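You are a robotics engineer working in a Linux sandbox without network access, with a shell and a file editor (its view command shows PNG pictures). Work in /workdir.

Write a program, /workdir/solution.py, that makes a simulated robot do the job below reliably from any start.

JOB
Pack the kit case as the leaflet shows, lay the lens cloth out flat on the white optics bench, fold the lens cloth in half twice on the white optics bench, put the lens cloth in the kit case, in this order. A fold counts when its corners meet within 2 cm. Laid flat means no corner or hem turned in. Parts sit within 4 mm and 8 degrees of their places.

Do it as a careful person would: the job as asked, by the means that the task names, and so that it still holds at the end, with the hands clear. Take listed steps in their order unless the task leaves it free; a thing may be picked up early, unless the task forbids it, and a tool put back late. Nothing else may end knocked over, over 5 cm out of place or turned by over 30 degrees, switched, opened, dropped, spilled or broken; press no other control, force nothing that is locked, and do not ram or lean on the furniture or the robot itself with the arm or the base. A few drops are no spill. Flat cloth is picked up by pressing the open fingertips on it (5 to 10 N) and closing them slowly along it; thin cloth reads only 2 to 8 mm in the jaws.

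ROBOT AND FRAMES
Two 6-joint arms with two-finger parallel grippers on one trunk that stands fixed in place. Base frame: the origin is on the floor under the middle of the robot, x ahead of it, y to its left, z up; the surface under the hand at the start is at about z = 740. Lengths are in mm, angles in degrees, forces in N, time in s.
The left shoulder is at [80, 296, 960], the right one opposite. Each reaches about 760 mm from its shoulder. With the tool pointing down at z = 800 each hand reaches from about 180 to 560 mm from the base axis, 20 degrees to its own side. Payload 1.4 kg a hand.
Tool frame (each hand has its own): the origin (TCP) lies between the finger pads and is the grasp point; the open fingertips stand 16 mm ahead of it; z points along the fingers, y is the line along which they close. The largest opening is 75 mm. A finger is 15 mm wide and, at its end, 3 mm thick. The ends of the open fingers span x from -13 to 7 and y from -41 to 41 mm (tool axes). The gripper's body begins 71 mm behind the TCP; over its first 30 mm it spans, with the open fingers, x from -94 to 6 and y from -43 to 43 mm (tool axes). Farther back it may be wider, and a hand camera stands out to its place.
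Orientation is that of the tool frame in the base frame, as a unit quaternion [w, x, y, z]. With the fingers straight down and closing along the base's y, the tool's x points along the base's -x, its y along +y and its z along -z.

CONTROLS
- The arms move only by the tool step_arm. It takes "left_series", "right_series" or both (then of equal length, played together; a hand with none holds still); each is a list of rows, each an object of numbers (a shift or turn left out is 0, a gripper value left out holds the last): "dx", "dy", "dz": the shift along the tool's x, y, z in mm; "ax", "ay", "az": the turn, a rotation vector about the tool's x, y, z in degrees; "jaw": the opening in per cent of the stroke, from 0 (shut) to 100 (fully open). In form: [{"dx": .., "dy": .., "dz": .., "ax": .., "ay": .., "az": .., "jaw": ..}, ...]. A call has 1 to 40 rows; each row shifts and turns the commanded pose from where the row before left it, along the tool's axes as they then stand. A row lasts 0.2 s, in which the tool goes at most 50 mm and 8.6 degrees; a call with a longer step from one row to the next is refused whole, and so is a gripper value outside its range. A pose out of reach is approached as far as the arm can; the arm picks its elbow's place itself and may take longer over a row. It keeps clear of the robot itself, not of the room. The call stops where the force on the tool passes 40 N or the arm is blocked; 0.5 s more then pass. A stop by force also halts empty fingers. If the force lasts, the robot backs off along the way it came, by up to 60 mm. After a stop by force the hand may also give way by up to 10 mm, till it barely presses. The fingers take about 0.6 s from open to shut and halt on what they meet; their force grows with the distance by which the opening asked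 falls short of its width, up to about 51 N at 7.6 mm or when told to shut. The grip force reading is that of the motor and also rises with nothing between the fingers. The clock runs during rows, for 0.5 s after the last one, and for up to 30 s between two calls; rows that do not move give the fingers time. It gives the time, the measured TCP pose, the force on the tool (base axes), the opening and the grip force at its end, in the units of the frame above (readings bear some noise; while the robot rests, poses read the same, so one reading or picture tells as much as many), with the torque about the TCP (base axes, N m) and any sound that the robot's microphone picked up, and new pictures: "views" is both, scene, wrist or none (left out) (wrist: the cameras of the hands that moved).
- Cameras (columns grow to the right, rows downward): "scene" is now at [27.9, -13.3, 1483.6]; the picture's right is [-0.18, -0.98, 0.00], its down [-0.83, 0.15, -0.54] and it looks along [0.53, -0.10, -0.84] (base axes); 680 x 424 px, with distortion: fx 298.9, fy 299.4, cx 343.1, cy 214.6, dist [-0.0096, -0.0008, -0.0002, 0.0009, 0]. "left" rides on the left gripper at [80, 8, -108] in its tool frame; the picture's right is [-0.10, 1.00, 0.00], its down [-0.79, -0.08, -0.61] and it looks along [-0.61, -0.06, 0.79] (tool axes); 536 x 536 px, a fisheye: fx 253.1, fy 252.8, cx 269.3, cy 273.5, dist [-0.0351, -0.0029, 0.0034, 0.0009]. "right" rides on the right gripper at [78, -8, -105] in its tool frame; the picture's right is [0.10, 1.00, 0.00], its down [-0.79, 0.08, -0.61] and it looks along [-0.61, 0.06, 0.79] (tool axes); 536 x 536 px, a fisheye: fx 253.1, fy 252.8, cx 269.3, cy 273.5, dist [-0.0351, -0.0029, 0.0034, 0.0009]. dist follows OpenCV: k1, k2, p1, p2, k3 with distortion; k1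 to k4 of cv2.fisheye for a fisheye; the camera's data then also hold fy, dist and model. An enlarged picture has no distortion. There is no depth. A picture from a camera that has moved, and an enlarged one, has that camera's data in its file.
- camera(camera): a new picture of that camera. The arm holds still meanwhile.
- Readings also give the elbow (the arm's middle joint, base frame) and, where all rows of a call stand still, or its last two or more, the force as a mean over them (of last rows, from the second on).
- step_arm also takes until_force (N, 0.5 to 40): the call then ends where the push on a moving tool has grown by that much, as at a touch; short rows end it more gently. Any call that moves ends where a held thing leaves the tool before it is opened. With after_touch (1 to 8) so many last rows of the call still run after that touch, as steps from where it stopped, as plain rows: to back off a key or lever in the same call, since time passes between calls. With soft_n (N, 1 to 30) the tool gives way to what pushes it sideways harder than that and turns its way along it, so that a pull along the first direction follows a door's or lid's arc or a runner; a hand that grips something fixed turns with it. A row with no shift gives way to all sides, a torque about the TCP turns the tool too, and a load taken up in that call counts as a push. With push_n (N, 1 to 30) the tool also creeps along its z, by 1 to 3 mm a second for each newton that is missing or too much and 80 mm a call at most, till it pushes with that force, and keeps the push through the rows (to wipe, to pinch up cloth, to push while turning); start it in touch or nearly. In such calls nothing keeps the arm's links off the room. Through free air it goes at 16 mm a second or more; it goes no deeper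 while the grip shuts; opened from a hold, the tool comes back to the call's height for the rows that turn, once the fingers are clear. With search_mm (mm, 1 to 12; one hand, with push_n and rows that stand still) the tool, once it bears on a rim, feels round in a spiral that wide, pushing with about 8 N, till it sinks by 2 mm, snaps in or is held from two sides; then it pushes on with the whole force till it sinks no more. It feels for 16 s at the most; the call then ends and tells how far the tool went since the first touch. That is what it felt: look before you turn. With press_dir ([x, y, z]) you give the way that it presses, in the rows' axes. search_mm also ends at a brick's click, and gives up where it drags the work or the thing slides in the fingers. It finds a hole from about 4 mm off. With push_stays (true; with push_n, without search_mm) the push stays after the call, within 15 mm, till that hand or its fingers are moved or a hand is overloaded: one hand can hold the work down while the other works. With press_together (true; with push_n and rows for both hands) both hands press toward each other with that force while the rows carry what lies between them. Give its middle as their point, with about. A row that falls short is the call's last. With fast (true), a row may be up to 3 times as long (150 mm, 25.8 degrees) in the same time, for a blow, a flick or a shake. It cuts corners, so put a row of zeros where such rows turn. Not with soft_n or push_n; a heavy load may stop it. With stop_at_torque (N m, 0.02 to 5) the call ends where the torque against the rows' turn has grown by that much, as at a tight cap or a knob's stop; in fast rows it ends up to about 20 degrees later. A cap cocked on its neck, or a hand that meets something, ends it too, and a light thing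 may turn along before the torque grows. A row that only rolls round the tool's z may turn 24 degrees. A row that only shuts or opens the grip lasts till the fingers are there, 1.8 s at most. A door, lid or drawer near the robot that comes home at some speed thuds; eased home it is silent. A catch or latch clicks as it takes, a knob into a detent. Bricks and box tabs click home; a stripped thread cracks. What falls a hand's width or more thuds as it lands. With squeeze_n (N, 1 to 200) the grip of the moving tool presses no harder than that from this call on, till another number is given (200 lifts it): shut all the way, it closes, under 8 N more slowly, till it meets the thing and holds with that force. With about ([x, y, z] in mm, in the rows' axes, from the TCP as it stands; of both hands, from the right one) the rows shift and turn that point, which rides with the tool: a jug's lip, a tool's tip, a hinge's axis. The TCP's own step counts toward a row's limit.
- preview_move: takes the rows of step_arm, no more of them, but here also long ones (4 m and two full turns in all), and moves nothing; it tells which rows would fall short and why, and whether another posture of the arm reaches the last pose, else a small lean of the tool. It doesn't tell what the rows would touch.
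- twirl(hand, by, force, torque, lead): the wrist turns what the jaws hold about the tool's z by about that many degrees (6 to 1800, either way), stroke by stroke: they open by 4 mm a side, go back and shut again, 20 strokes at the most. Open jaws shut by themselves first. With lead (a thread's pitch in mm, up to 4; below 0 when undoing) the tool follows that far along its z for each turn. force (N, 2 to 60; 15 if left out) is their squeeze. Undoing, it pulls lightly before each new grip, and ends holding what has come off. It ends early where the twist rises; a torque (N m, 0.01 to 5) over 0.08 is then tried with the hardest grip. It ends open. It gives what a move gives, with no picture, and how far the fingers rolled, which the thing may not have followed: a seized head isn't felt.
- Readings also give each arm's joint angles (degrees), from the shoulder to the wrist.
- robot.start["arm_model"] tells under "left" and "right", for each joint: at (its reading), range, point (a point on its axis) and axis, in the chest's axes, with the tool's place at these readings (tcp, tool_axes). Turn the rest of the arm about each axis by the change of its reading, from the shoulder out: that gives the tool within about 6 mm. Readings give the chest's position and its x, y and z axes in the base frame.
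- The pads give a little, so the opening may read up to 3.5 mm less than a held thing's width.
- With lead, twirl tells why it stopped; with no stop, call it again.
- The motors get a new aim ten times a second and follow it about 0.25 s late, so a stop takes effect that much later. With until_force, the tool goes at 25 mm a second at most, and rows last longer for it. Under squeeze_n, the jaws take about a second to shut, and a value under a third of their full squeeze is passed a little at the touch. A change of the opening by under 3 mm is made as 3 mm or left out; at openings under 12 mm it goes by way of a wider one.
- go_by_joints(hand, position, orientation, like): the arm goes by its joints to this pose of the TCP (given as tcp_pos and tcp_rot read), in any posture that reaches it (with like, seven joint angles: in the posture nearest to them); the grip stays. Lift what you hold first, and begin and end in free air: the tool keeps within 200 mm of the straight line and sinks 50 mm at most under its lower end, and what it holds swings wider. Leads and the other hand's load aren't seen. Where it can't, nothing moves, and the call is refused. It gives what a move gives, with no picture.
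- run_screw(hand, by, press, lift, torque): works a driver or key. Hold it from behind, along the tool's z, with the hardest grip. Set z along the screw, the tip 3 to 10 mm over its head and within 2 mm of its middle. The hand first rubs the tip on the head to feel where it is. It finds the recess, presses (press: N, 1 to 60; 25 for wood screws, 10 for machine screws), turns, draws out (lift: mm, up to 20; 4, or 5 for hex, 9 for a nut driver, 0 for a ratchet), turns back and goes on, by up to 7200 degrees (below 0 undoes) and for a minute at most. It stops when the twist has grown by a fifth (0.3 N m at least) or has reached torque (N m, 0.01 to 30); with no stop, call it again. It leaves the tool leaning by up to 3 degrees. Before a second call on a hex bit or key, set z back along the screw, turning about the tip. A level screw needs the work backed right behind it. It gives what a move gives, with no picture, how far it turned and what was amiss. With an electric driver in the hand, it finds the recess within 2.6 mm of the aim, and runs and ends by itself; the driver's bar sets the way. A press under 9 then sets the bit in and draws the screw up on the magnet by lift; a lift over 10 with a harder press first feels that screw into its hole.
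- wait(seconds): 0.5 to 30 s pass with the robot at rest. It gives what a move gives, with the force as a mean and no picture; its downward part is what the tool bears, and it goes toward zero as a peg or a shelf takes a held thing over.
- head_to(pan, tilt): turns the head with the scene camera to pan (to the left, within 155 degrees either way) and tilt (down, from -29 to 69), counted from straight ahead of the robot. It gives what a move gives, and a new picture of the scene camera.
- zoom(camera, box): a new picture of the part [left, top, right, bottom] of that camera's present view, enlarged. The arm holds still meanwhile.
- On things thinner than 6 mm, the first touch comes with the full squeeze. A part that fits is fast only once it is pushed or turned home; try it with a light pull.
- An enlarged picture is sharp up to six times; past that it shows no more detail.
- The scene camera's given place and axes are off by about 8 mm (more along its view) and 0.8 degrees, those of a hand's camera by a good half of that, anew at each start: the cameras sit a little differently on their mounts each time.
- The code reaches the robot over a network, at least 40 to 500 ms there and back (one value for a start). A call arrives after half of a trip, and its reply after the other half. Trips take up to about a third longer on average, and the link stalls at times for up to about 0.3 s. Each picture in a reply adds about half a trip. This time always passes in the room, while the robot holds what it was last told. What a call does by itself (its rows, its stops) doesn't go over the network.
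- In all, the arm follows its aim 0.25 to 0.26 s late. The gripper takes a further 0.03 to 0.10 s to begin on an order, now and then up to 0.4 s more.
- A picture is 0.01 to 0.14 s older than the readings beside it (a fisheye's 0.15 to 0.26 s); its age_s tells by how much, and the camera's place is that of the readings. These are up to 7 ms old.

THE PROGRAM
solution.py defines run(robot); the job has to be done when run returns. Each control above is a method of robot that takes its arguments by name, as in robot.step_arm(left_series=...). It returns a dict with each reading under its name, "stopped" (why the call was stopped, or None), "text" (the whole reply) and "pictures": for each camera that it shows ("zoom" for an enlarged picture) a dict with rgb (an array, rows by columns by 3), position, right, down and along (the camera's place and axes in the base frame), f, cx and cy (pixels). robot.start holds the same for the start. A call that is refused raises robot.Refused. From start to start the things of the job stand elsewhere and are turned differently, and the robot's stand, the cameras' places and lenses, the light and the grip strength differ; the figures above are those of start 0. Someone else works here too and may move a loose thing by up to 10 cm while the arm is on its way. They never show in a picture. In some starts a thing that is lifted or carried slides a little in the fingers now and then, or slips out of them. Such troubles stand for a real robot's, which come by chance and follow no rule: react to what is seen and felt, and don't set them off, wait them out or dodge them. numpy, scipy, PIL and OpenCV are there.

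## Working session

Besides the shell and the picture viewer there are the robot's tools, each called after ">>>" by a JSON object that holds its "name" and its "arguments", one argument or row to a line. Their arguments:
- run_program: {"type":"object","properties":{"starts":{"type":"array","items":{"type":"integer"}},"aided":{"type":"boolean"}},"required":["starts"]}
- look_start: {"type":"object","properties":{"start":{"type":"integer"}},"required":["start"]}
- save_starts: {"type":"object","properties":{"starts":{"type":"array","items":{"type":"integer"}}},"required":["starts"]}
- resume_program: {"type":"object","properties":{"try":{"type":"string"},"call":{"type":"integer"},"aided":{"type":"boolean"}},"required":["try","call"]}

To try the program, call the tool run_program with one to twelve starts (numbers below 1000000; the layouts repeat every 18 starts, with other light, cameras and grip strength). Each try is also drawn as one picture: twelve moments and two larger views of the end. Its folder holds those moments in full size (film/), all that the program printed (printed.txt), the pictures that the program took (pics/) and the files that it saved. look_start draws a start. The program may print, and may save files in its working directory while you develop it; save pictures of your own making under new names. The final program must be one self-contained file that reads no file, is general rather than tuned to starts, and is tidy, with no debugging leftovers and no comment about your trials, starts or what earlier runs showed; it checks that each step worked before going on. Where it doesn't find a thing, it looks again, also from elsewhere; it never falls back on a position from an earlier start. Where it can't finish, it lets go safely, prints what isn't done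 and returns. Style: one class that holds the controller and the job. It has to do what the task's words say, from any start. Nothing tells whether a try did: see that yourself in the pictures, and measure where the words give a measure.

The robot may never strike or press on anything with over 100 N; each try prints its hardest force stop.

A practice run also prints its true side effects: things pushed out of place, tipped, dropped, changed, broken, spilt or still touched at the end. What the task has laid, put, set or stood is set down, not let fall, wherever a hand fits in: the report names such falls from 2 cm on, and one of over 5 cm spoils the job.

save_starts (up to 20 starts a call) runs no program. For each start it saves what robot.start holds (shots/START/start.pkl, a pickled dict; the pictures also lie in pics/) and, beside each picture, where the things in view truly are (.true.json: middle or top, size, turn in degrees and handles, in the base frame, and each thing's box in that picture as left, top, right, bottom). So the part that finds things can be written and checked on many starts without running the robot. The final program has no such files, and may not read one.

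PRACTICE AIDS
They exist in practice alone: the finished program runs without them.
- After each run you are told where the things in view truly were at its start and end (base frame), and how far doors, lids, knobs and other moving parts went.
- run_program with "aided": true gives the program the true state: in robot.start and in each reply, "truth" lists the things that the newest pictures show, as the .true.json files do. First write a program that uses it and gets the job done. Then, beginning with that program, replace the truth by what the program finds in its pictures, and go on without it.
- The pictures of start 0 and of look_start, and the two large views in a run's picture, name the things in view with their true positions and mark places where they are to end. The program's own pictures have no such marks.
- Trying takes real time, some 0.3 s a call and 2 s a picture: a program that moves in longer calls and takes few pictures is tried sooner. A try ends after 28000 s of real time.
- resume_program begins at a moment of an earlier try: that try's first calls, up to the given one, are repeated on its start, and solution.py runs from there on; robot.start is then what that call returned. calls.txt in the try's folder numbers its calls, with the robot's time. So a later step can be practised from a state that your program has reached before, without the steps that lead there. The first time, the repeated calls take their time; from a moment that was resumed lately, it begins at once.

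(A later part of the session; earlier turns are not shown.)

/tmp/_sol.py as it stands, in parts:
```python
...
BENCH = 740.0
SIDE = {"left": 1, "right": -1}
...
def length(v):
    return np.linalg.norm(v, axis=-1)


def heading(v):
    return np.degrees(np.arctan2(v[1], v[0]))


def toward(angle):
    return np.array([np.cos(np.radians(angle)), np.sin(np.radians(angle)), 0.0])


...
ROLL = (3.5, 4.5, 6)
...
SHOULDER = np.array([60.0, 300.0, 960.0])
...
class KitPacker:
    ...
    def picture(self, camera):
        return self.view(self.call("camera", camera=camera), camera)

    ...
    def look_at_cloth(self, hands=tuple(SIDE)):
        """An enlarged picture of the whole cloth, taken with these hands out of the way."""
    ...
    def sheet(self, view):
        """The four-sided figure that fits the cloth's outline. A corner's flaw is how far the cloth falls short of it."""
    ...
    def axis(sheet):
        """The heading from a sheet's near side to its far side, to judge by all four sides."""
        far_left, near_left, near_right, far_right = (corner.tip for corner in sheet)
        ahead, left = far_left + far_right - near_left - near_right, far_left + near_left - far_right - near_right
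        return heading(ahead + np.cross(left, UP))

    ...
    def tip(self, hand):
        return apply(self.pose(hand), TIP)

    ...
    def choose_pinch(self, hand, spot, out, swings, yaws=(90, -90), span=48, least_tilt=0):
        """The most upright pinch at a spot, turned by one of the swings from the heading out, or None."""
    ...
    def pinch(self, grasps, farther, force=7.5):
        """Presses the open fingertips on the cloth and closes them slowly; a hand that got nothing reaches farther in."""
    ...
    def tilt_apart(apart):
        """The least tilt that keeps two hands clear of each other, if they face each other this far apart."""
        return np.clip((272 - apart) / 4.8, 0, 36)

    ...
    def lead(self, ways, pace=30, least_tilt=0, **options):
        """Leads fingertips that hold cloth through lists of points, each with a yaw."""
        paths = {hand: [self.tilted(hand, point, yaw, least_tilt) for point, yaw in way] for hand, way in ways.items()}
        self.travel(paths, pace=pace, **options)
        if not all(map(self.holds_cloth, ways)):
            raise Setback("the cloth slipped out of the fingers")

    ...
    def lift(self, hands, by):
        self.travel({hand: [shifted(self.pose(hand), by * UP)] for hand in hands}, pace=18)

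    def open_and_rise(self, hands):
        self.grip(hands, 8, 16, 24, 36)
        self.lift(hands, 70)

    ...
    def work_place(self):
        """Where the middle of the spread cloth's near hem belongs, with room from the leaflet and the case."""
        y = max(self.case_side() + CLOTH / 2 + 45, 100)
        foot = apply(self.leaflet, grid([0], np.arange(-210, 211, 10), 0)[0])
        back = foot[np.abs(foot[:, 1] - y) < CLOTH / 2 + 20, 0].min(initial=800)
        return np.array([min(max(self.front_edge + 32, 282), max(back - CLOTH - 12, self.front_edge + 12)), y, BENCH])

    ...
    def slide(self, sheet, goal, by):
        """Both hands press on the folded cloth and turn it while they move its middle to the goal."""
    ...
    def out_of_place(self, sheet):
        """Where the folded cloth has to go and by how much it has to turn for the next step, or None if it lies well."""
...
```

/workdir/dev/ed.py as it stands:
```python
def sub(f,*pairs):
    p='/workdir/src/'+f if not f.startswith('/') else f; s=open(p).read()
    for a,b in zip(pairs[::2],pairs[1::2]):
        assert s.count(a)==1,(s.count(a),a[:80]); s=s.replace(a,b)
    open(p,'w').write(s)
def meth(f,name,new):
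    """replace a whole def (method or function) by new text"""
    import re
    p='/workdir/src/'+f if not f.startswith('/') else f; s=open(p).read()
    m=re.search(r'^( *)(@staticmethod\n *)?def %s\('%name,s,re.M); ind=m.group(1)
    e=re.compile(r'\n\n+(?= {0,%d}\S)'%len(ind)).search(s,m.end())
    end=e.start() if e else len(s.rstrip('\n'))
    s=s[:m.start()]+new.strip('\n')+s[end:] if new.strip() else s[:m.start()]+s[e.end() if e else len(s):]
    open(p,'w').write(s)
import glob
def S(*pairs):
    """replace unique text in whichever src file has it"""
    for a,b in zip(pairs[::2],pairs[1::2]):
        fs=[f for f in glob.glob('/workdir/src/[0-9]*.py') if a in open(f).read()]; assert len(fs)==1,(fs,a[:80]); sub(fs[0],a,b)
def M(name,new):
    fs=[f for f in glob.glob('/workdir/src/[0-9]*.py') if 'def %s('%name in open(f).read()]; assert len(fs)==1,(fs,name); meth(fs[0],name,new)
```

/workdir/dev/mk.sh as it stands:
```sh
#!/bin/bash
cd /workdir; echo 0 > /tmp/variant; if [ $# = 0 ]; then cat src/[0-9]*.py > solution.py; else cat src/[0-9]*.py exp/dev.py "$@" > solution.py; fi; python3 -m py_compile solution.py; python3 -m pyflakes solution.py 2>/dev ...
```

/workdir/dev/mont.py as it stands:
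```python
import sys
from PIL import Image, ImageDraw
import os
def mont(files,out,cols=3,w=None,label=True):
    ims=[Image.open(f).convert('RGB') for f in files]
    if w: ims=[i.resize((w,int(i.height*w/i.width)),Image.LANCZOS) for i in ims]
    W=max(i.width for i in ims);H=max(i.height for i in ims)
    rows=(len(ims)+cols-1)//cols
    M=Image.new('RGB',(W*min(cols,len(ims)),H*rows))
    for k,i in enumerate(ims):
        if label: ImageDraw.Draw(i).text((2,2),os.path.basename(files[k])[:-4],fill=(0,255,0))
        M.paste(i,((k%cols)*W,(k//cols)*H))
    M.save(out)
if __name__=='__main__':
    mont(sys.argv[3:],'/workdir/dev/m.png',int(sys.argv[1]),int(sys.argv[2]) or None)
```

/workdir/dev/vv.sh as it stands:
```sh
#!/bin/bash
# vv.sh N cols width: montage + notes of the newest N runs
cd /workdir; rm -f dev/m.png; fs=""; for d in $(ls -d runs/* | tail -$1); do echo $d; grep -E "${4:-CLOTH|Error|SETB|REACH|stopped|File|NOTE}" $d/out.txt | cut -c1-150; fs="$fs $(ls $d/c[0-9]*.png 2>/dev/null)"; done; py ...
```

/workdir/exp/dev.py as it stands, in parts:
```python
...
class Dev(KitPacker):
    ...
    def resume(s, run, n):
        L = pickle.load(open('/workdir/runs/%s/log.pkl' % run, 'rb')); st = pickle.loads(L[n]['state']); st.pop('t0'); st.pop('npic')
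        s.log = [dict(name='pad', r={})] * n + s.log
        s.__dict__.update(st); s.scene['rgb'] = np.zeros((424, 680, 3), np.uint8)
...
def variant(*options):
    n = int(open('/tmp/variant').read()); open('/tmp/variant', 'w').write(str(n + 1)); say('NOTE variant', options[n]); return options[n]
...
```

View /workdir/dev/m.png

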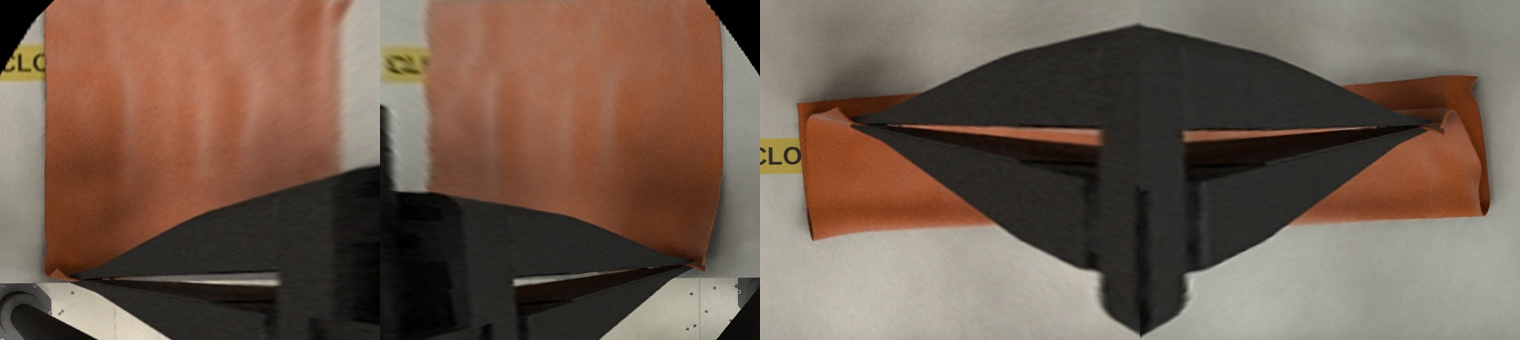

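```bash
cd /workdir; cp -r src dev/src_080
cat > dev/a79.py <<'E'
exec(open('/workdir/dev/ed.py').read())
S('"spot out yaw span least_tilt")','"spot out yaw span least_tilt roll")','spot, out, yaw, span, least_tilt = grasp','spot, out, yaw, span, least_tilt, roll = grasp',
'ROLL[max(self.folds, 0)] * np.sign(','roll * np.sign(','span=48, least_tilt=0):\n        """The most','span=48, least_tilt=0, roll=3.5):\n        """The most',
'np.clip(room, 28, span), least_tilt)','np.clip(room, 28, span), least_tilt, roll)','-0.4 * span * (1 - share)','-0.4 * (grasps[hand].roll > 0) * span * (1 - share)',
'self.tilt_apart(apart - sum(insets)))','self.tilt_apart(apart - sum(insets)), ROLL[max(self.folds, 0)])',
'''        across = toward(heading(tip - SHOULDER * [1, SIDE[hand], 1]) - 90)
''','''        way = tip - SHOULDER * [1, SIDE[hand], 1]
        across = toward(90 if tip[0] < 260 and length(way[:2]) < 420 else heading(way) - 90)
''','away from the shoulder as far as the reach needs','as far as the reach or the trunk makes needful')
E
python3 dev/a79.py; cat > exp/e39.py <<'E'
def midfold(self,view,sheet):
    ahead=self.axis(sheet); span=SPAN
    mids={'left':(sheet[0].tip+sheet[1].tip)/2,'right':(sheet[2].tip+sheet[3].tip)/2}
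    self.pinch({h:self.choose_pinch(h,mids[h]-14*s*toward(ahead+90)+span/2*toward(ahead),ahead+180,(0,),(90*s,),span,0,0) for h,s in SIDE.items()},0)
    self.snap('pinched')
    y=self.work_place()[1]; width=length(self.tip('left')-self.tip('right'))+14; edge=self.front_edge; x=(self.tip('left')+self.tip('right'))[0]/2
    def both(*way): return {h:[(np.array([x,y+s*width/2,BENCH+z]),-s*90) for x,z in way] for h,s in SIDE.items()}
    self.lift(SIDE,60); self.lead(both((x,120),(x-40,175)),pace=18,rest=1); self.wf(self.picture('right'),'up')
    self.lead(both((edge-30,175),(edge-30,95)),pace=22,rest=1); self.snap('hang')
    self.lead(both((edge+40,85),(edge+120,50),(edge+200,12)),pace=16); self.snap('laid')
    self.open_and_rise(SIDE)
SPAN=46
def main(k):
    run,n=variant((2,133),(12,161),(25,160)); k.resume('065_start%d'%run,n); k.folds=0
    v=k.look_at_cloth(); midfold(k,v,k.sheet(v)); k.look_at_cloth()
E
dev/mk.sh exp/e39.py
```

```text
(no output)
```

>>> {"name": "resume_program", "arguments": {
  "try": "065_start2",
  "call": 133,
  "aided": true
}}

```text
start 2: the program ran to its end; ended at 380 s after 20 calls; force stops 0; side effects: none; picture: runs/082_start2/film.png
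truly, at the start (base frame, mm): vision camera middle [576.0, -184.0, 765.0], turned -124.0 degrees; camera lens middle [466.0, -75.0, 765.0], turned 121.0 degrees; dust cap middle [387.0, -229.0, 748.0], turned 40.0 degrees; lens cap middle [566.0, -73.0, 748.0], turned -89.0 degrees; lens cloth middle [431.0, 240.0, 763.0], its own corners [[408.0, 292.0, 741.0], [462.0, 242.0, 741.0], [488.0, 109.0, 741.0], [409.0, 245.0, 786.0]], 20% lying open; white optics bench top [555.0, -80.0, 740.0], turned -90.0 degrees; kit case top [410.0, -405.0, 744.0], turned -90.0 degrees; kit case middle [448.0, -405.0, 757.0], turned -90.0 degrees
truly, at the end (base frame, mm): vision camera middle [556.0, -351.0, 769.0], turned -180.0 degrees; camera lens middle [556.0, -458.0, 769.0], turned 76.0 degrees; dust cap middle [556.0, -351.0, 798.0], turned 26.0 degrees; lens cap middle [556.0, -458.0, 796.0], turned -134.0 degrees; lens cloth middle [394.0, 94.0, 742.0], its own corners [[326.0, -56.0, 745.0], [326.0, 242.0, 741.0], [325.0, 238.0, 753.0], [324.0, -52.0, 750.0]], 53% lying open; white optics bench top [555.0, -80.0, 740.0], turned -90.0 degrees; kit case top [410.0, -405.0, 744.0], turned -90.0 degrees; kit case middle [448.0, -405.0, 757.0], turned -90.0 degrees; small carriage middle [395.0, 860.0, 767.0], turned -98.0 degrees
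```

>>> {"name": "resume_program", "arguments": {
  "try": "065_start12",
  "call": 161,
  "aided": true
}}

```text
start 12: the program ran to its end; ended at 382 s after 26 calls; force stops 0; side effects: none; picture: runs/083_start12/film.png
truly, at the start (base frame, mm): vision camera middle [489.0, -26.0, 765.0], turned -128.0 degrees; camera lens middle [555.0, -95.0, 765.0], turned 78.0 degrees; dust cap middle [390.0, -163.0, 748.0], turned 20.0 degrees; lens cap middle [545.0, -181.0, 748.0], turned -34.0 degrees; lens cloth middle [534.0, 214.0, 762.0], its own corners [[513.0, 278.0, 741.0], [562.0, 211.0, 741.0], [588.0, 81.0, 741.0], [501.0, 222.0, 774.0]], 21% lying open; white optics bench top [605.0, -30.0, 740.0], turned -90.0 degrees; kit case top [460.0, -355.0, 744.0], turned -90.0 degrees; kit case middle [498.0, -355.0, 757.0], turned -90.0 degrees
truly, at the end (base frame, mm): vision camera middle [606.0, -301.0, 769.0], turned 180.0 degrees; camera lens middle [608.0, -409.0, 769.0], turned 51.0 degrees; dust cap middle [606.0, -301.0, 799.0], turned 7.0 degrees; lens cap middle [608.0, -409.0, 797.0], turned -62.0 degrees; lens cloth middle [464.0, 99.0, 743.0], its own corners [[391.0, -49.0, 741.0], [389.0, -43.0, 742.0], [403.0, 250.0, 741.0], [403.0, 245.0, 741.0]], 50% lying open; white optics bench top [605.0, -30.0, 740.0], turned -90.0 degrees; kit case top [460.0, -355.0, 744.0], turned -90.0 degrees; kit case middle [498.0, -355.0, 757.0], turned -90.0 degrees
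```

```bash
cd /workdir; dev/vv.sh 2 6 300 "CLOTH|Error|SETB|Setback|REACH|stopped|NOTE pinch|ahead"
```

```text
runs/082_start2
CLOTH 135 open 0.99 sides [296 297 288 289] z [ 1  1 13  9] seen [296 293 294 292] 2 [1 6 4 4] x 271..576
NOTE pinch 140 l [417 232 742] yaw -88 tilt 1 op 2.0 r [428 -32 743] yaw 92 tilt 0 op 2.0
CLOTH 141 pinched [[560, -50, 741], [555, 248, 741], [293, 238, 752], [303, -53, 749]]
CLOTH 146 hang [[240, -45, 707], [235, 247, 701], [221, 243, 702], [214, -43, 706]]
CLOTH 148 laid [[336, -50, 745], [336, 248, 741], [335, 245, 753], [334, -46, 750]]
CLOTH 153 open 0.53 sides [298  13 290   7] z [ 5  1 13 10] seen [147 297 147 297] 2 [1 4 4 1] x 327..480
runs/083_start12
CLOTH 163 open 0.99 sides [289 294 293 288] z [1 1 1 3] seen [294 294 289 290] 2 [2 4 1 3] x 334..650
168 t347/20 l [479.4 225.  758.8] yaw -85 tilt 1 F [0 0 1] op 3.6 squee=200  stopped in row 11 (left hand): the held thing left the tool; 
168 t347/20 r [514.8 -38.2 760.9] yaw -265 tilt 19 F [2 0 1] op 3.3 squee=200  stopped in row 11 (left hand): the held thing left the tool; 
NOTE pinch 174 l [481 224 743] yaw -85 tilt 0 op 2.6 r [509 -39 746] yaw 95 tilt 18 op 2.3
CLOTH 175 pinched [[624, -54, 741], [393, -67, 741], [368, 228, 741], [603, 240, 743]]
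CLOTH 180 hang [[284, -50, 725], [282, -45, 725], [296, 245, 722], [294, 240, 719]]
CLOTH 182 laid [[401, -47, 741], [399, -42, 742], [412, 252, 741], [413, 246, 741]]
CLOTH 187 open 0.50 sides [  6 293   5 294] z [1 2 1 1] seen [149 299 146 295] 2 [1 4 1 3] x 397..556
```

View /workdir/dev/m.png

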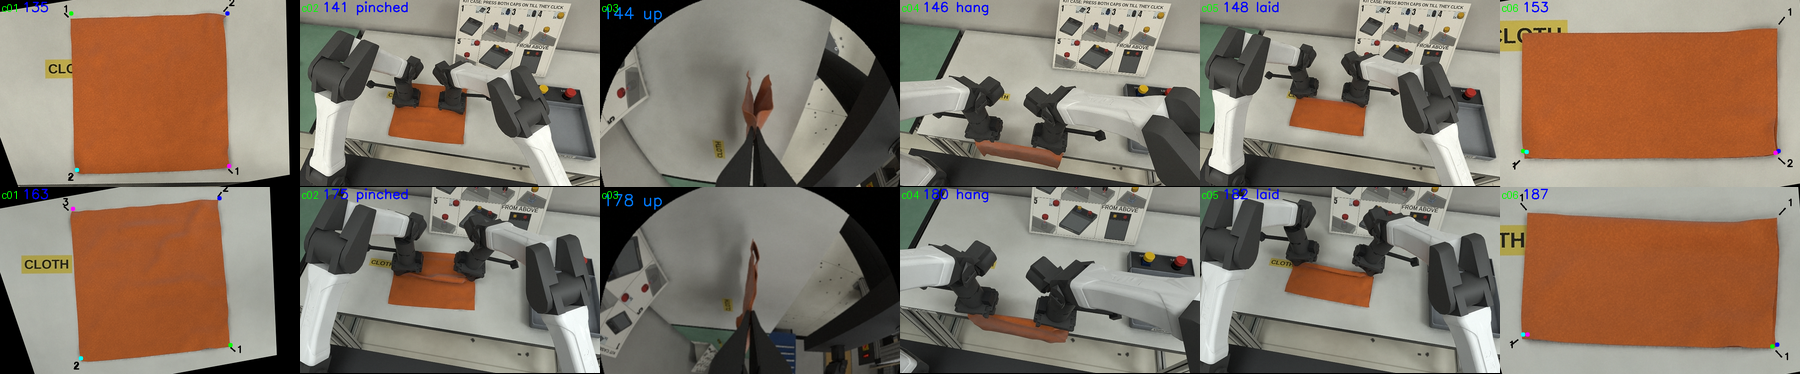

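```bash
cd /workdir
cat > exp/e39.py <<'E'
def midfold(self,view,sheet):
    ahead=self.axis(sheet); span=SPAN
    mids={'left':(sheet[0].tip+sheet[1].tip)/2,'right':(sheet[2].tip+sheet[3].tip)/2}; ins=14+6*self.folds
    tilt=self.tilt_apart(length(mids['left']-mids['right'])-2*ins)
    self.pinch({h:self.choose_pinch(h,mids[h]-ins*s*toward(ahead+90)+span/2*toward(ahead),ahead+180,(0,),(90*s,),span,tilt,0) for h,s in SIDE.items()},0)
    self.w('right','pinched',90)
    y=self.work_place()[1]-50*self.folds; width=length(self.tip('left')-self.tip('right'))+14; edge=self.front_edge; x=(self.tip('left')+self.tip('right'))[0]/2
    def both(*way,**o): return self.lead({h:[(np.array([x,y+s*width/2,BENCH+z]),-s*90) for x,z in way] for h,s in SIDE.items()},least_tilt=tilt,**o)
    self.lift(SIDE,60); both((x,120),(x-40,175),pace=18,rest=1); self.wf(self.picture('right'),'up')
    both((edge-30,175),(edge-30,95),pace=22,rest=1)
    both((edge+40,85),(edge+120,50),(edge+200,12),pace=16); self.snap('laid')
    self.open_and_rise(SIDE)
SPAN=46
def main(k):
    global SPAN
    run,n,SPAN=variant(('082_start2',153,46),('083_start12',187,66)); k.resume(run,n); k.folds=1; k.crease=0
    v=k.look_at_cloth(); sh=k.sheet(v); k.slide(sh,*k.out_of_place(sh))
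    v=k.look_at_cloth(); midfold(k,v,k.sheet(v)); k.look_at_cloth()
E
dev/mk.sh exp/e39.py
```

```text
(no output)
```

>>> {"name": "resume_program", "arguments": {
  "try": "082_start2",
  "call": 153,
  "aided": true
}}

```text
start 2: the program ran to its end; ended at 439 s after 24 calls; force stops 0; side effects: lens cloth is still touched; picture: runs/084_start2/film.png
truly, at the start (base frame, mm): vision camera middle [576.0, -184.0, 765.0], turned -124.0 degrees; camera lens middle [466.0, -75.0, 765.0], turned 121.0 degrees; dust cap middle [387.0, -229.0, 748.0], turned 40.0 degrees; lens cap middle [566.0, -73.0, 748.0], turned -89.0 degrees; lens cloth middle [431.0, 240.0, 763.0], its own corners [[408.0, 292.0, 741.0], [462.0, 242.0, 741.0], [488.0, 109.0, 741.0], [409.0, 245.0, 786.0]], 20% lying open; white optics bench top [555.0, -80.0, 740.0], turned -90.0 degrees; kit case top [410.0, -405.0, 744.0], turned -90.0 degrees; kit case middle [448.0, -405.0, 757.0], turned -90.0 degrees
truly, at the end (base frame, mm): vision camera middle [556.0, -351.0, 769.0], turned -180.0 degrees; lens cloth middle [387.0, 79.0, 846.0], its own corners [[385.0, 70.0, 751.0], [371.0, 62.0, 752.0], [375.0, 48.0, 761.0], [413.0, 77.0, 762.0]], 10% lying open; white optics bench top [555.0, -80.0, 740.0], turned -90.0 degrees; kit case top [410.0, -405.0, 744.0], turned -90.0 degrees; leaflet middle [758.0, -183.0, 873.0], turned -89.0 degrees; kit case middle [448.0, -405.0, 757.0], turned -90.0 degrees
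```

>>> {"name": "resume_program", "arguments": {
  "try": "083_start12",
  "call": 187,
  "aided": true
}}

```text
start 12: the program ran to its end; ended at 454 s after 33 calls; force stops 0; side effects: none; picture: runs/085_start12/film.png
truly, at the start (base frame, mm): vision camera middle [489.0, -26.0, 765.0], turned -128.0 degrees; camera lens middle [555.0, -95.0, 765.0], turned 78.0 degrees; dust cap middle [390.0, -163.0, 748.0], turned 20.0 degrees; lens cap middle [545.0, -181.0, 748.0], turned -34.0 degrees; lens cloth middle [534.0, 214.0, 762.0], its own corners [[513.0, 278.0, 741.0], [562.0, 211.0, 741.0], [588.0, 81.0, 741.0], [501.0, 222.0, 774.0]], 21% lying open; white optics bench top [605.0, -30.0, 740.0], turned -90.0 degrees; kit case top [460.0, -355.0, 744.0], turned -90.0 degrees; kit case middle [498.0, -355.0, 757.0], turned -90.0 degrees
truly, at the end (base frame, mm): vision camera middle [606.0, -301.0, 769.0], turned 180.0 degrees; camera lens middle [608.0, -409.0, 769.0], turned 51.0 degrees; dust cap middle [606.0, -301.0, 799.0], turned 7.0 degrees; lens cap middle [608.0, -409.0, 797.0], turned -62.0 degrees; lens cloth middle [462.0, 35.0, 744.0], its own corners [[384.0, -24.0, 741.0], [406.0, -36.0, 741.0], [403.0, -47.0, 741.0], [406.0, -48.0, 741.0]], 27% lying open; white optics bench top [605.0, -30.0, 740.0], turned -90.0 degrees; kit case top [460.0, -355.0, 744.0], turned -90.0 degrees; kit case middle [498.0, -355.0, 757.0], turned -90.0 degrees
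```

```bash
cd /workdir; dev/vv.sh 2 6 300 "CLOTH|Error|SETB|Setback|REACH|stopped|NOTE pinch|ahead"
```

```text
runs/084_start2
CLOTH 155 open 0.53 sides [298  13 290   7] z [ 5  1 13 10] seen [147 297 147 297] 2 [2 4 4 1] x 327..480
CLOTH 163 open 0.51 sides [298  12 291   6] z [ 5  1 13  9] seen [291 144 297 146] 2 [1 1 3 1] x 272..576
168 t420/72 l [430.3 102.  760.3] yaw -93 tilt 35 F [0 1 0] op 7.8 squee=200  stopped in row 10 (left hand): the held thing left the tool; 
168 t420/72 r [421.5 -10.3 762.3] yaw 87 tilt 36 F [1 0 1] op 3.8 squee=200  stopped in row 10 (left hand): the held thing left the tool; 
NOTE pinch 174 l [429  96 746] yaw -94 tilt 34 op 3.5 r [421  -3 748] yaw 87 tilt 36 op 7.8
    raise Setback("the cloth slipped out of the fingers")
<run_path>.Setback: the cloth slipped out of the fingers
runs/085_start12
CLOTH 189 open 0.50 sides [  6 293   5 294] z [1 2 1 1] seen [149 299 146 295] 2 [0 4 2 2] x 397..556
CLOTH 197 open 0.50 sides [  5 294   5 294] z [1 2 1 1] seen [285 144 298 143] 4 [2 1 5 2] x 324..628
202 t419/84 l [483.3 105.  760.1] yaw -94 tilt 35 F [0 0 0] op 4.6 squee=200  stopped in row 16 (left hand): the held thing left the tool; 
202 t419/84 r [474.2 -11.4 761.9] yaw 86 tilt 36 F [0 0 0] op 5.3 squee=200  stopped in row 16 (left hand): the held thing left the tool; 
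208 t433/140 r [473.2 -12.9 762.1] yaw 85 tilt 36 F [1 2 0] op 11.6 squee=200  stopped in row 14 (right hand): the held thing left the tool 
NOTE pinch 208 l [483  96 747] yaw -94 tilt 35 op 4.6 r [474  -3 749] yaw 85 tilt 36 op 11.6
CLOTH 215 laid [[391, -18, 741], [413, -31, 741], [409, -41, 742], [412, -43, 741]]
CLOTH 220 open 0.27 sides [25 11  3 33] z [1 1 1 1] seen [154 163 167 145] 5 [ 2 15 17  1] x 390..560
```

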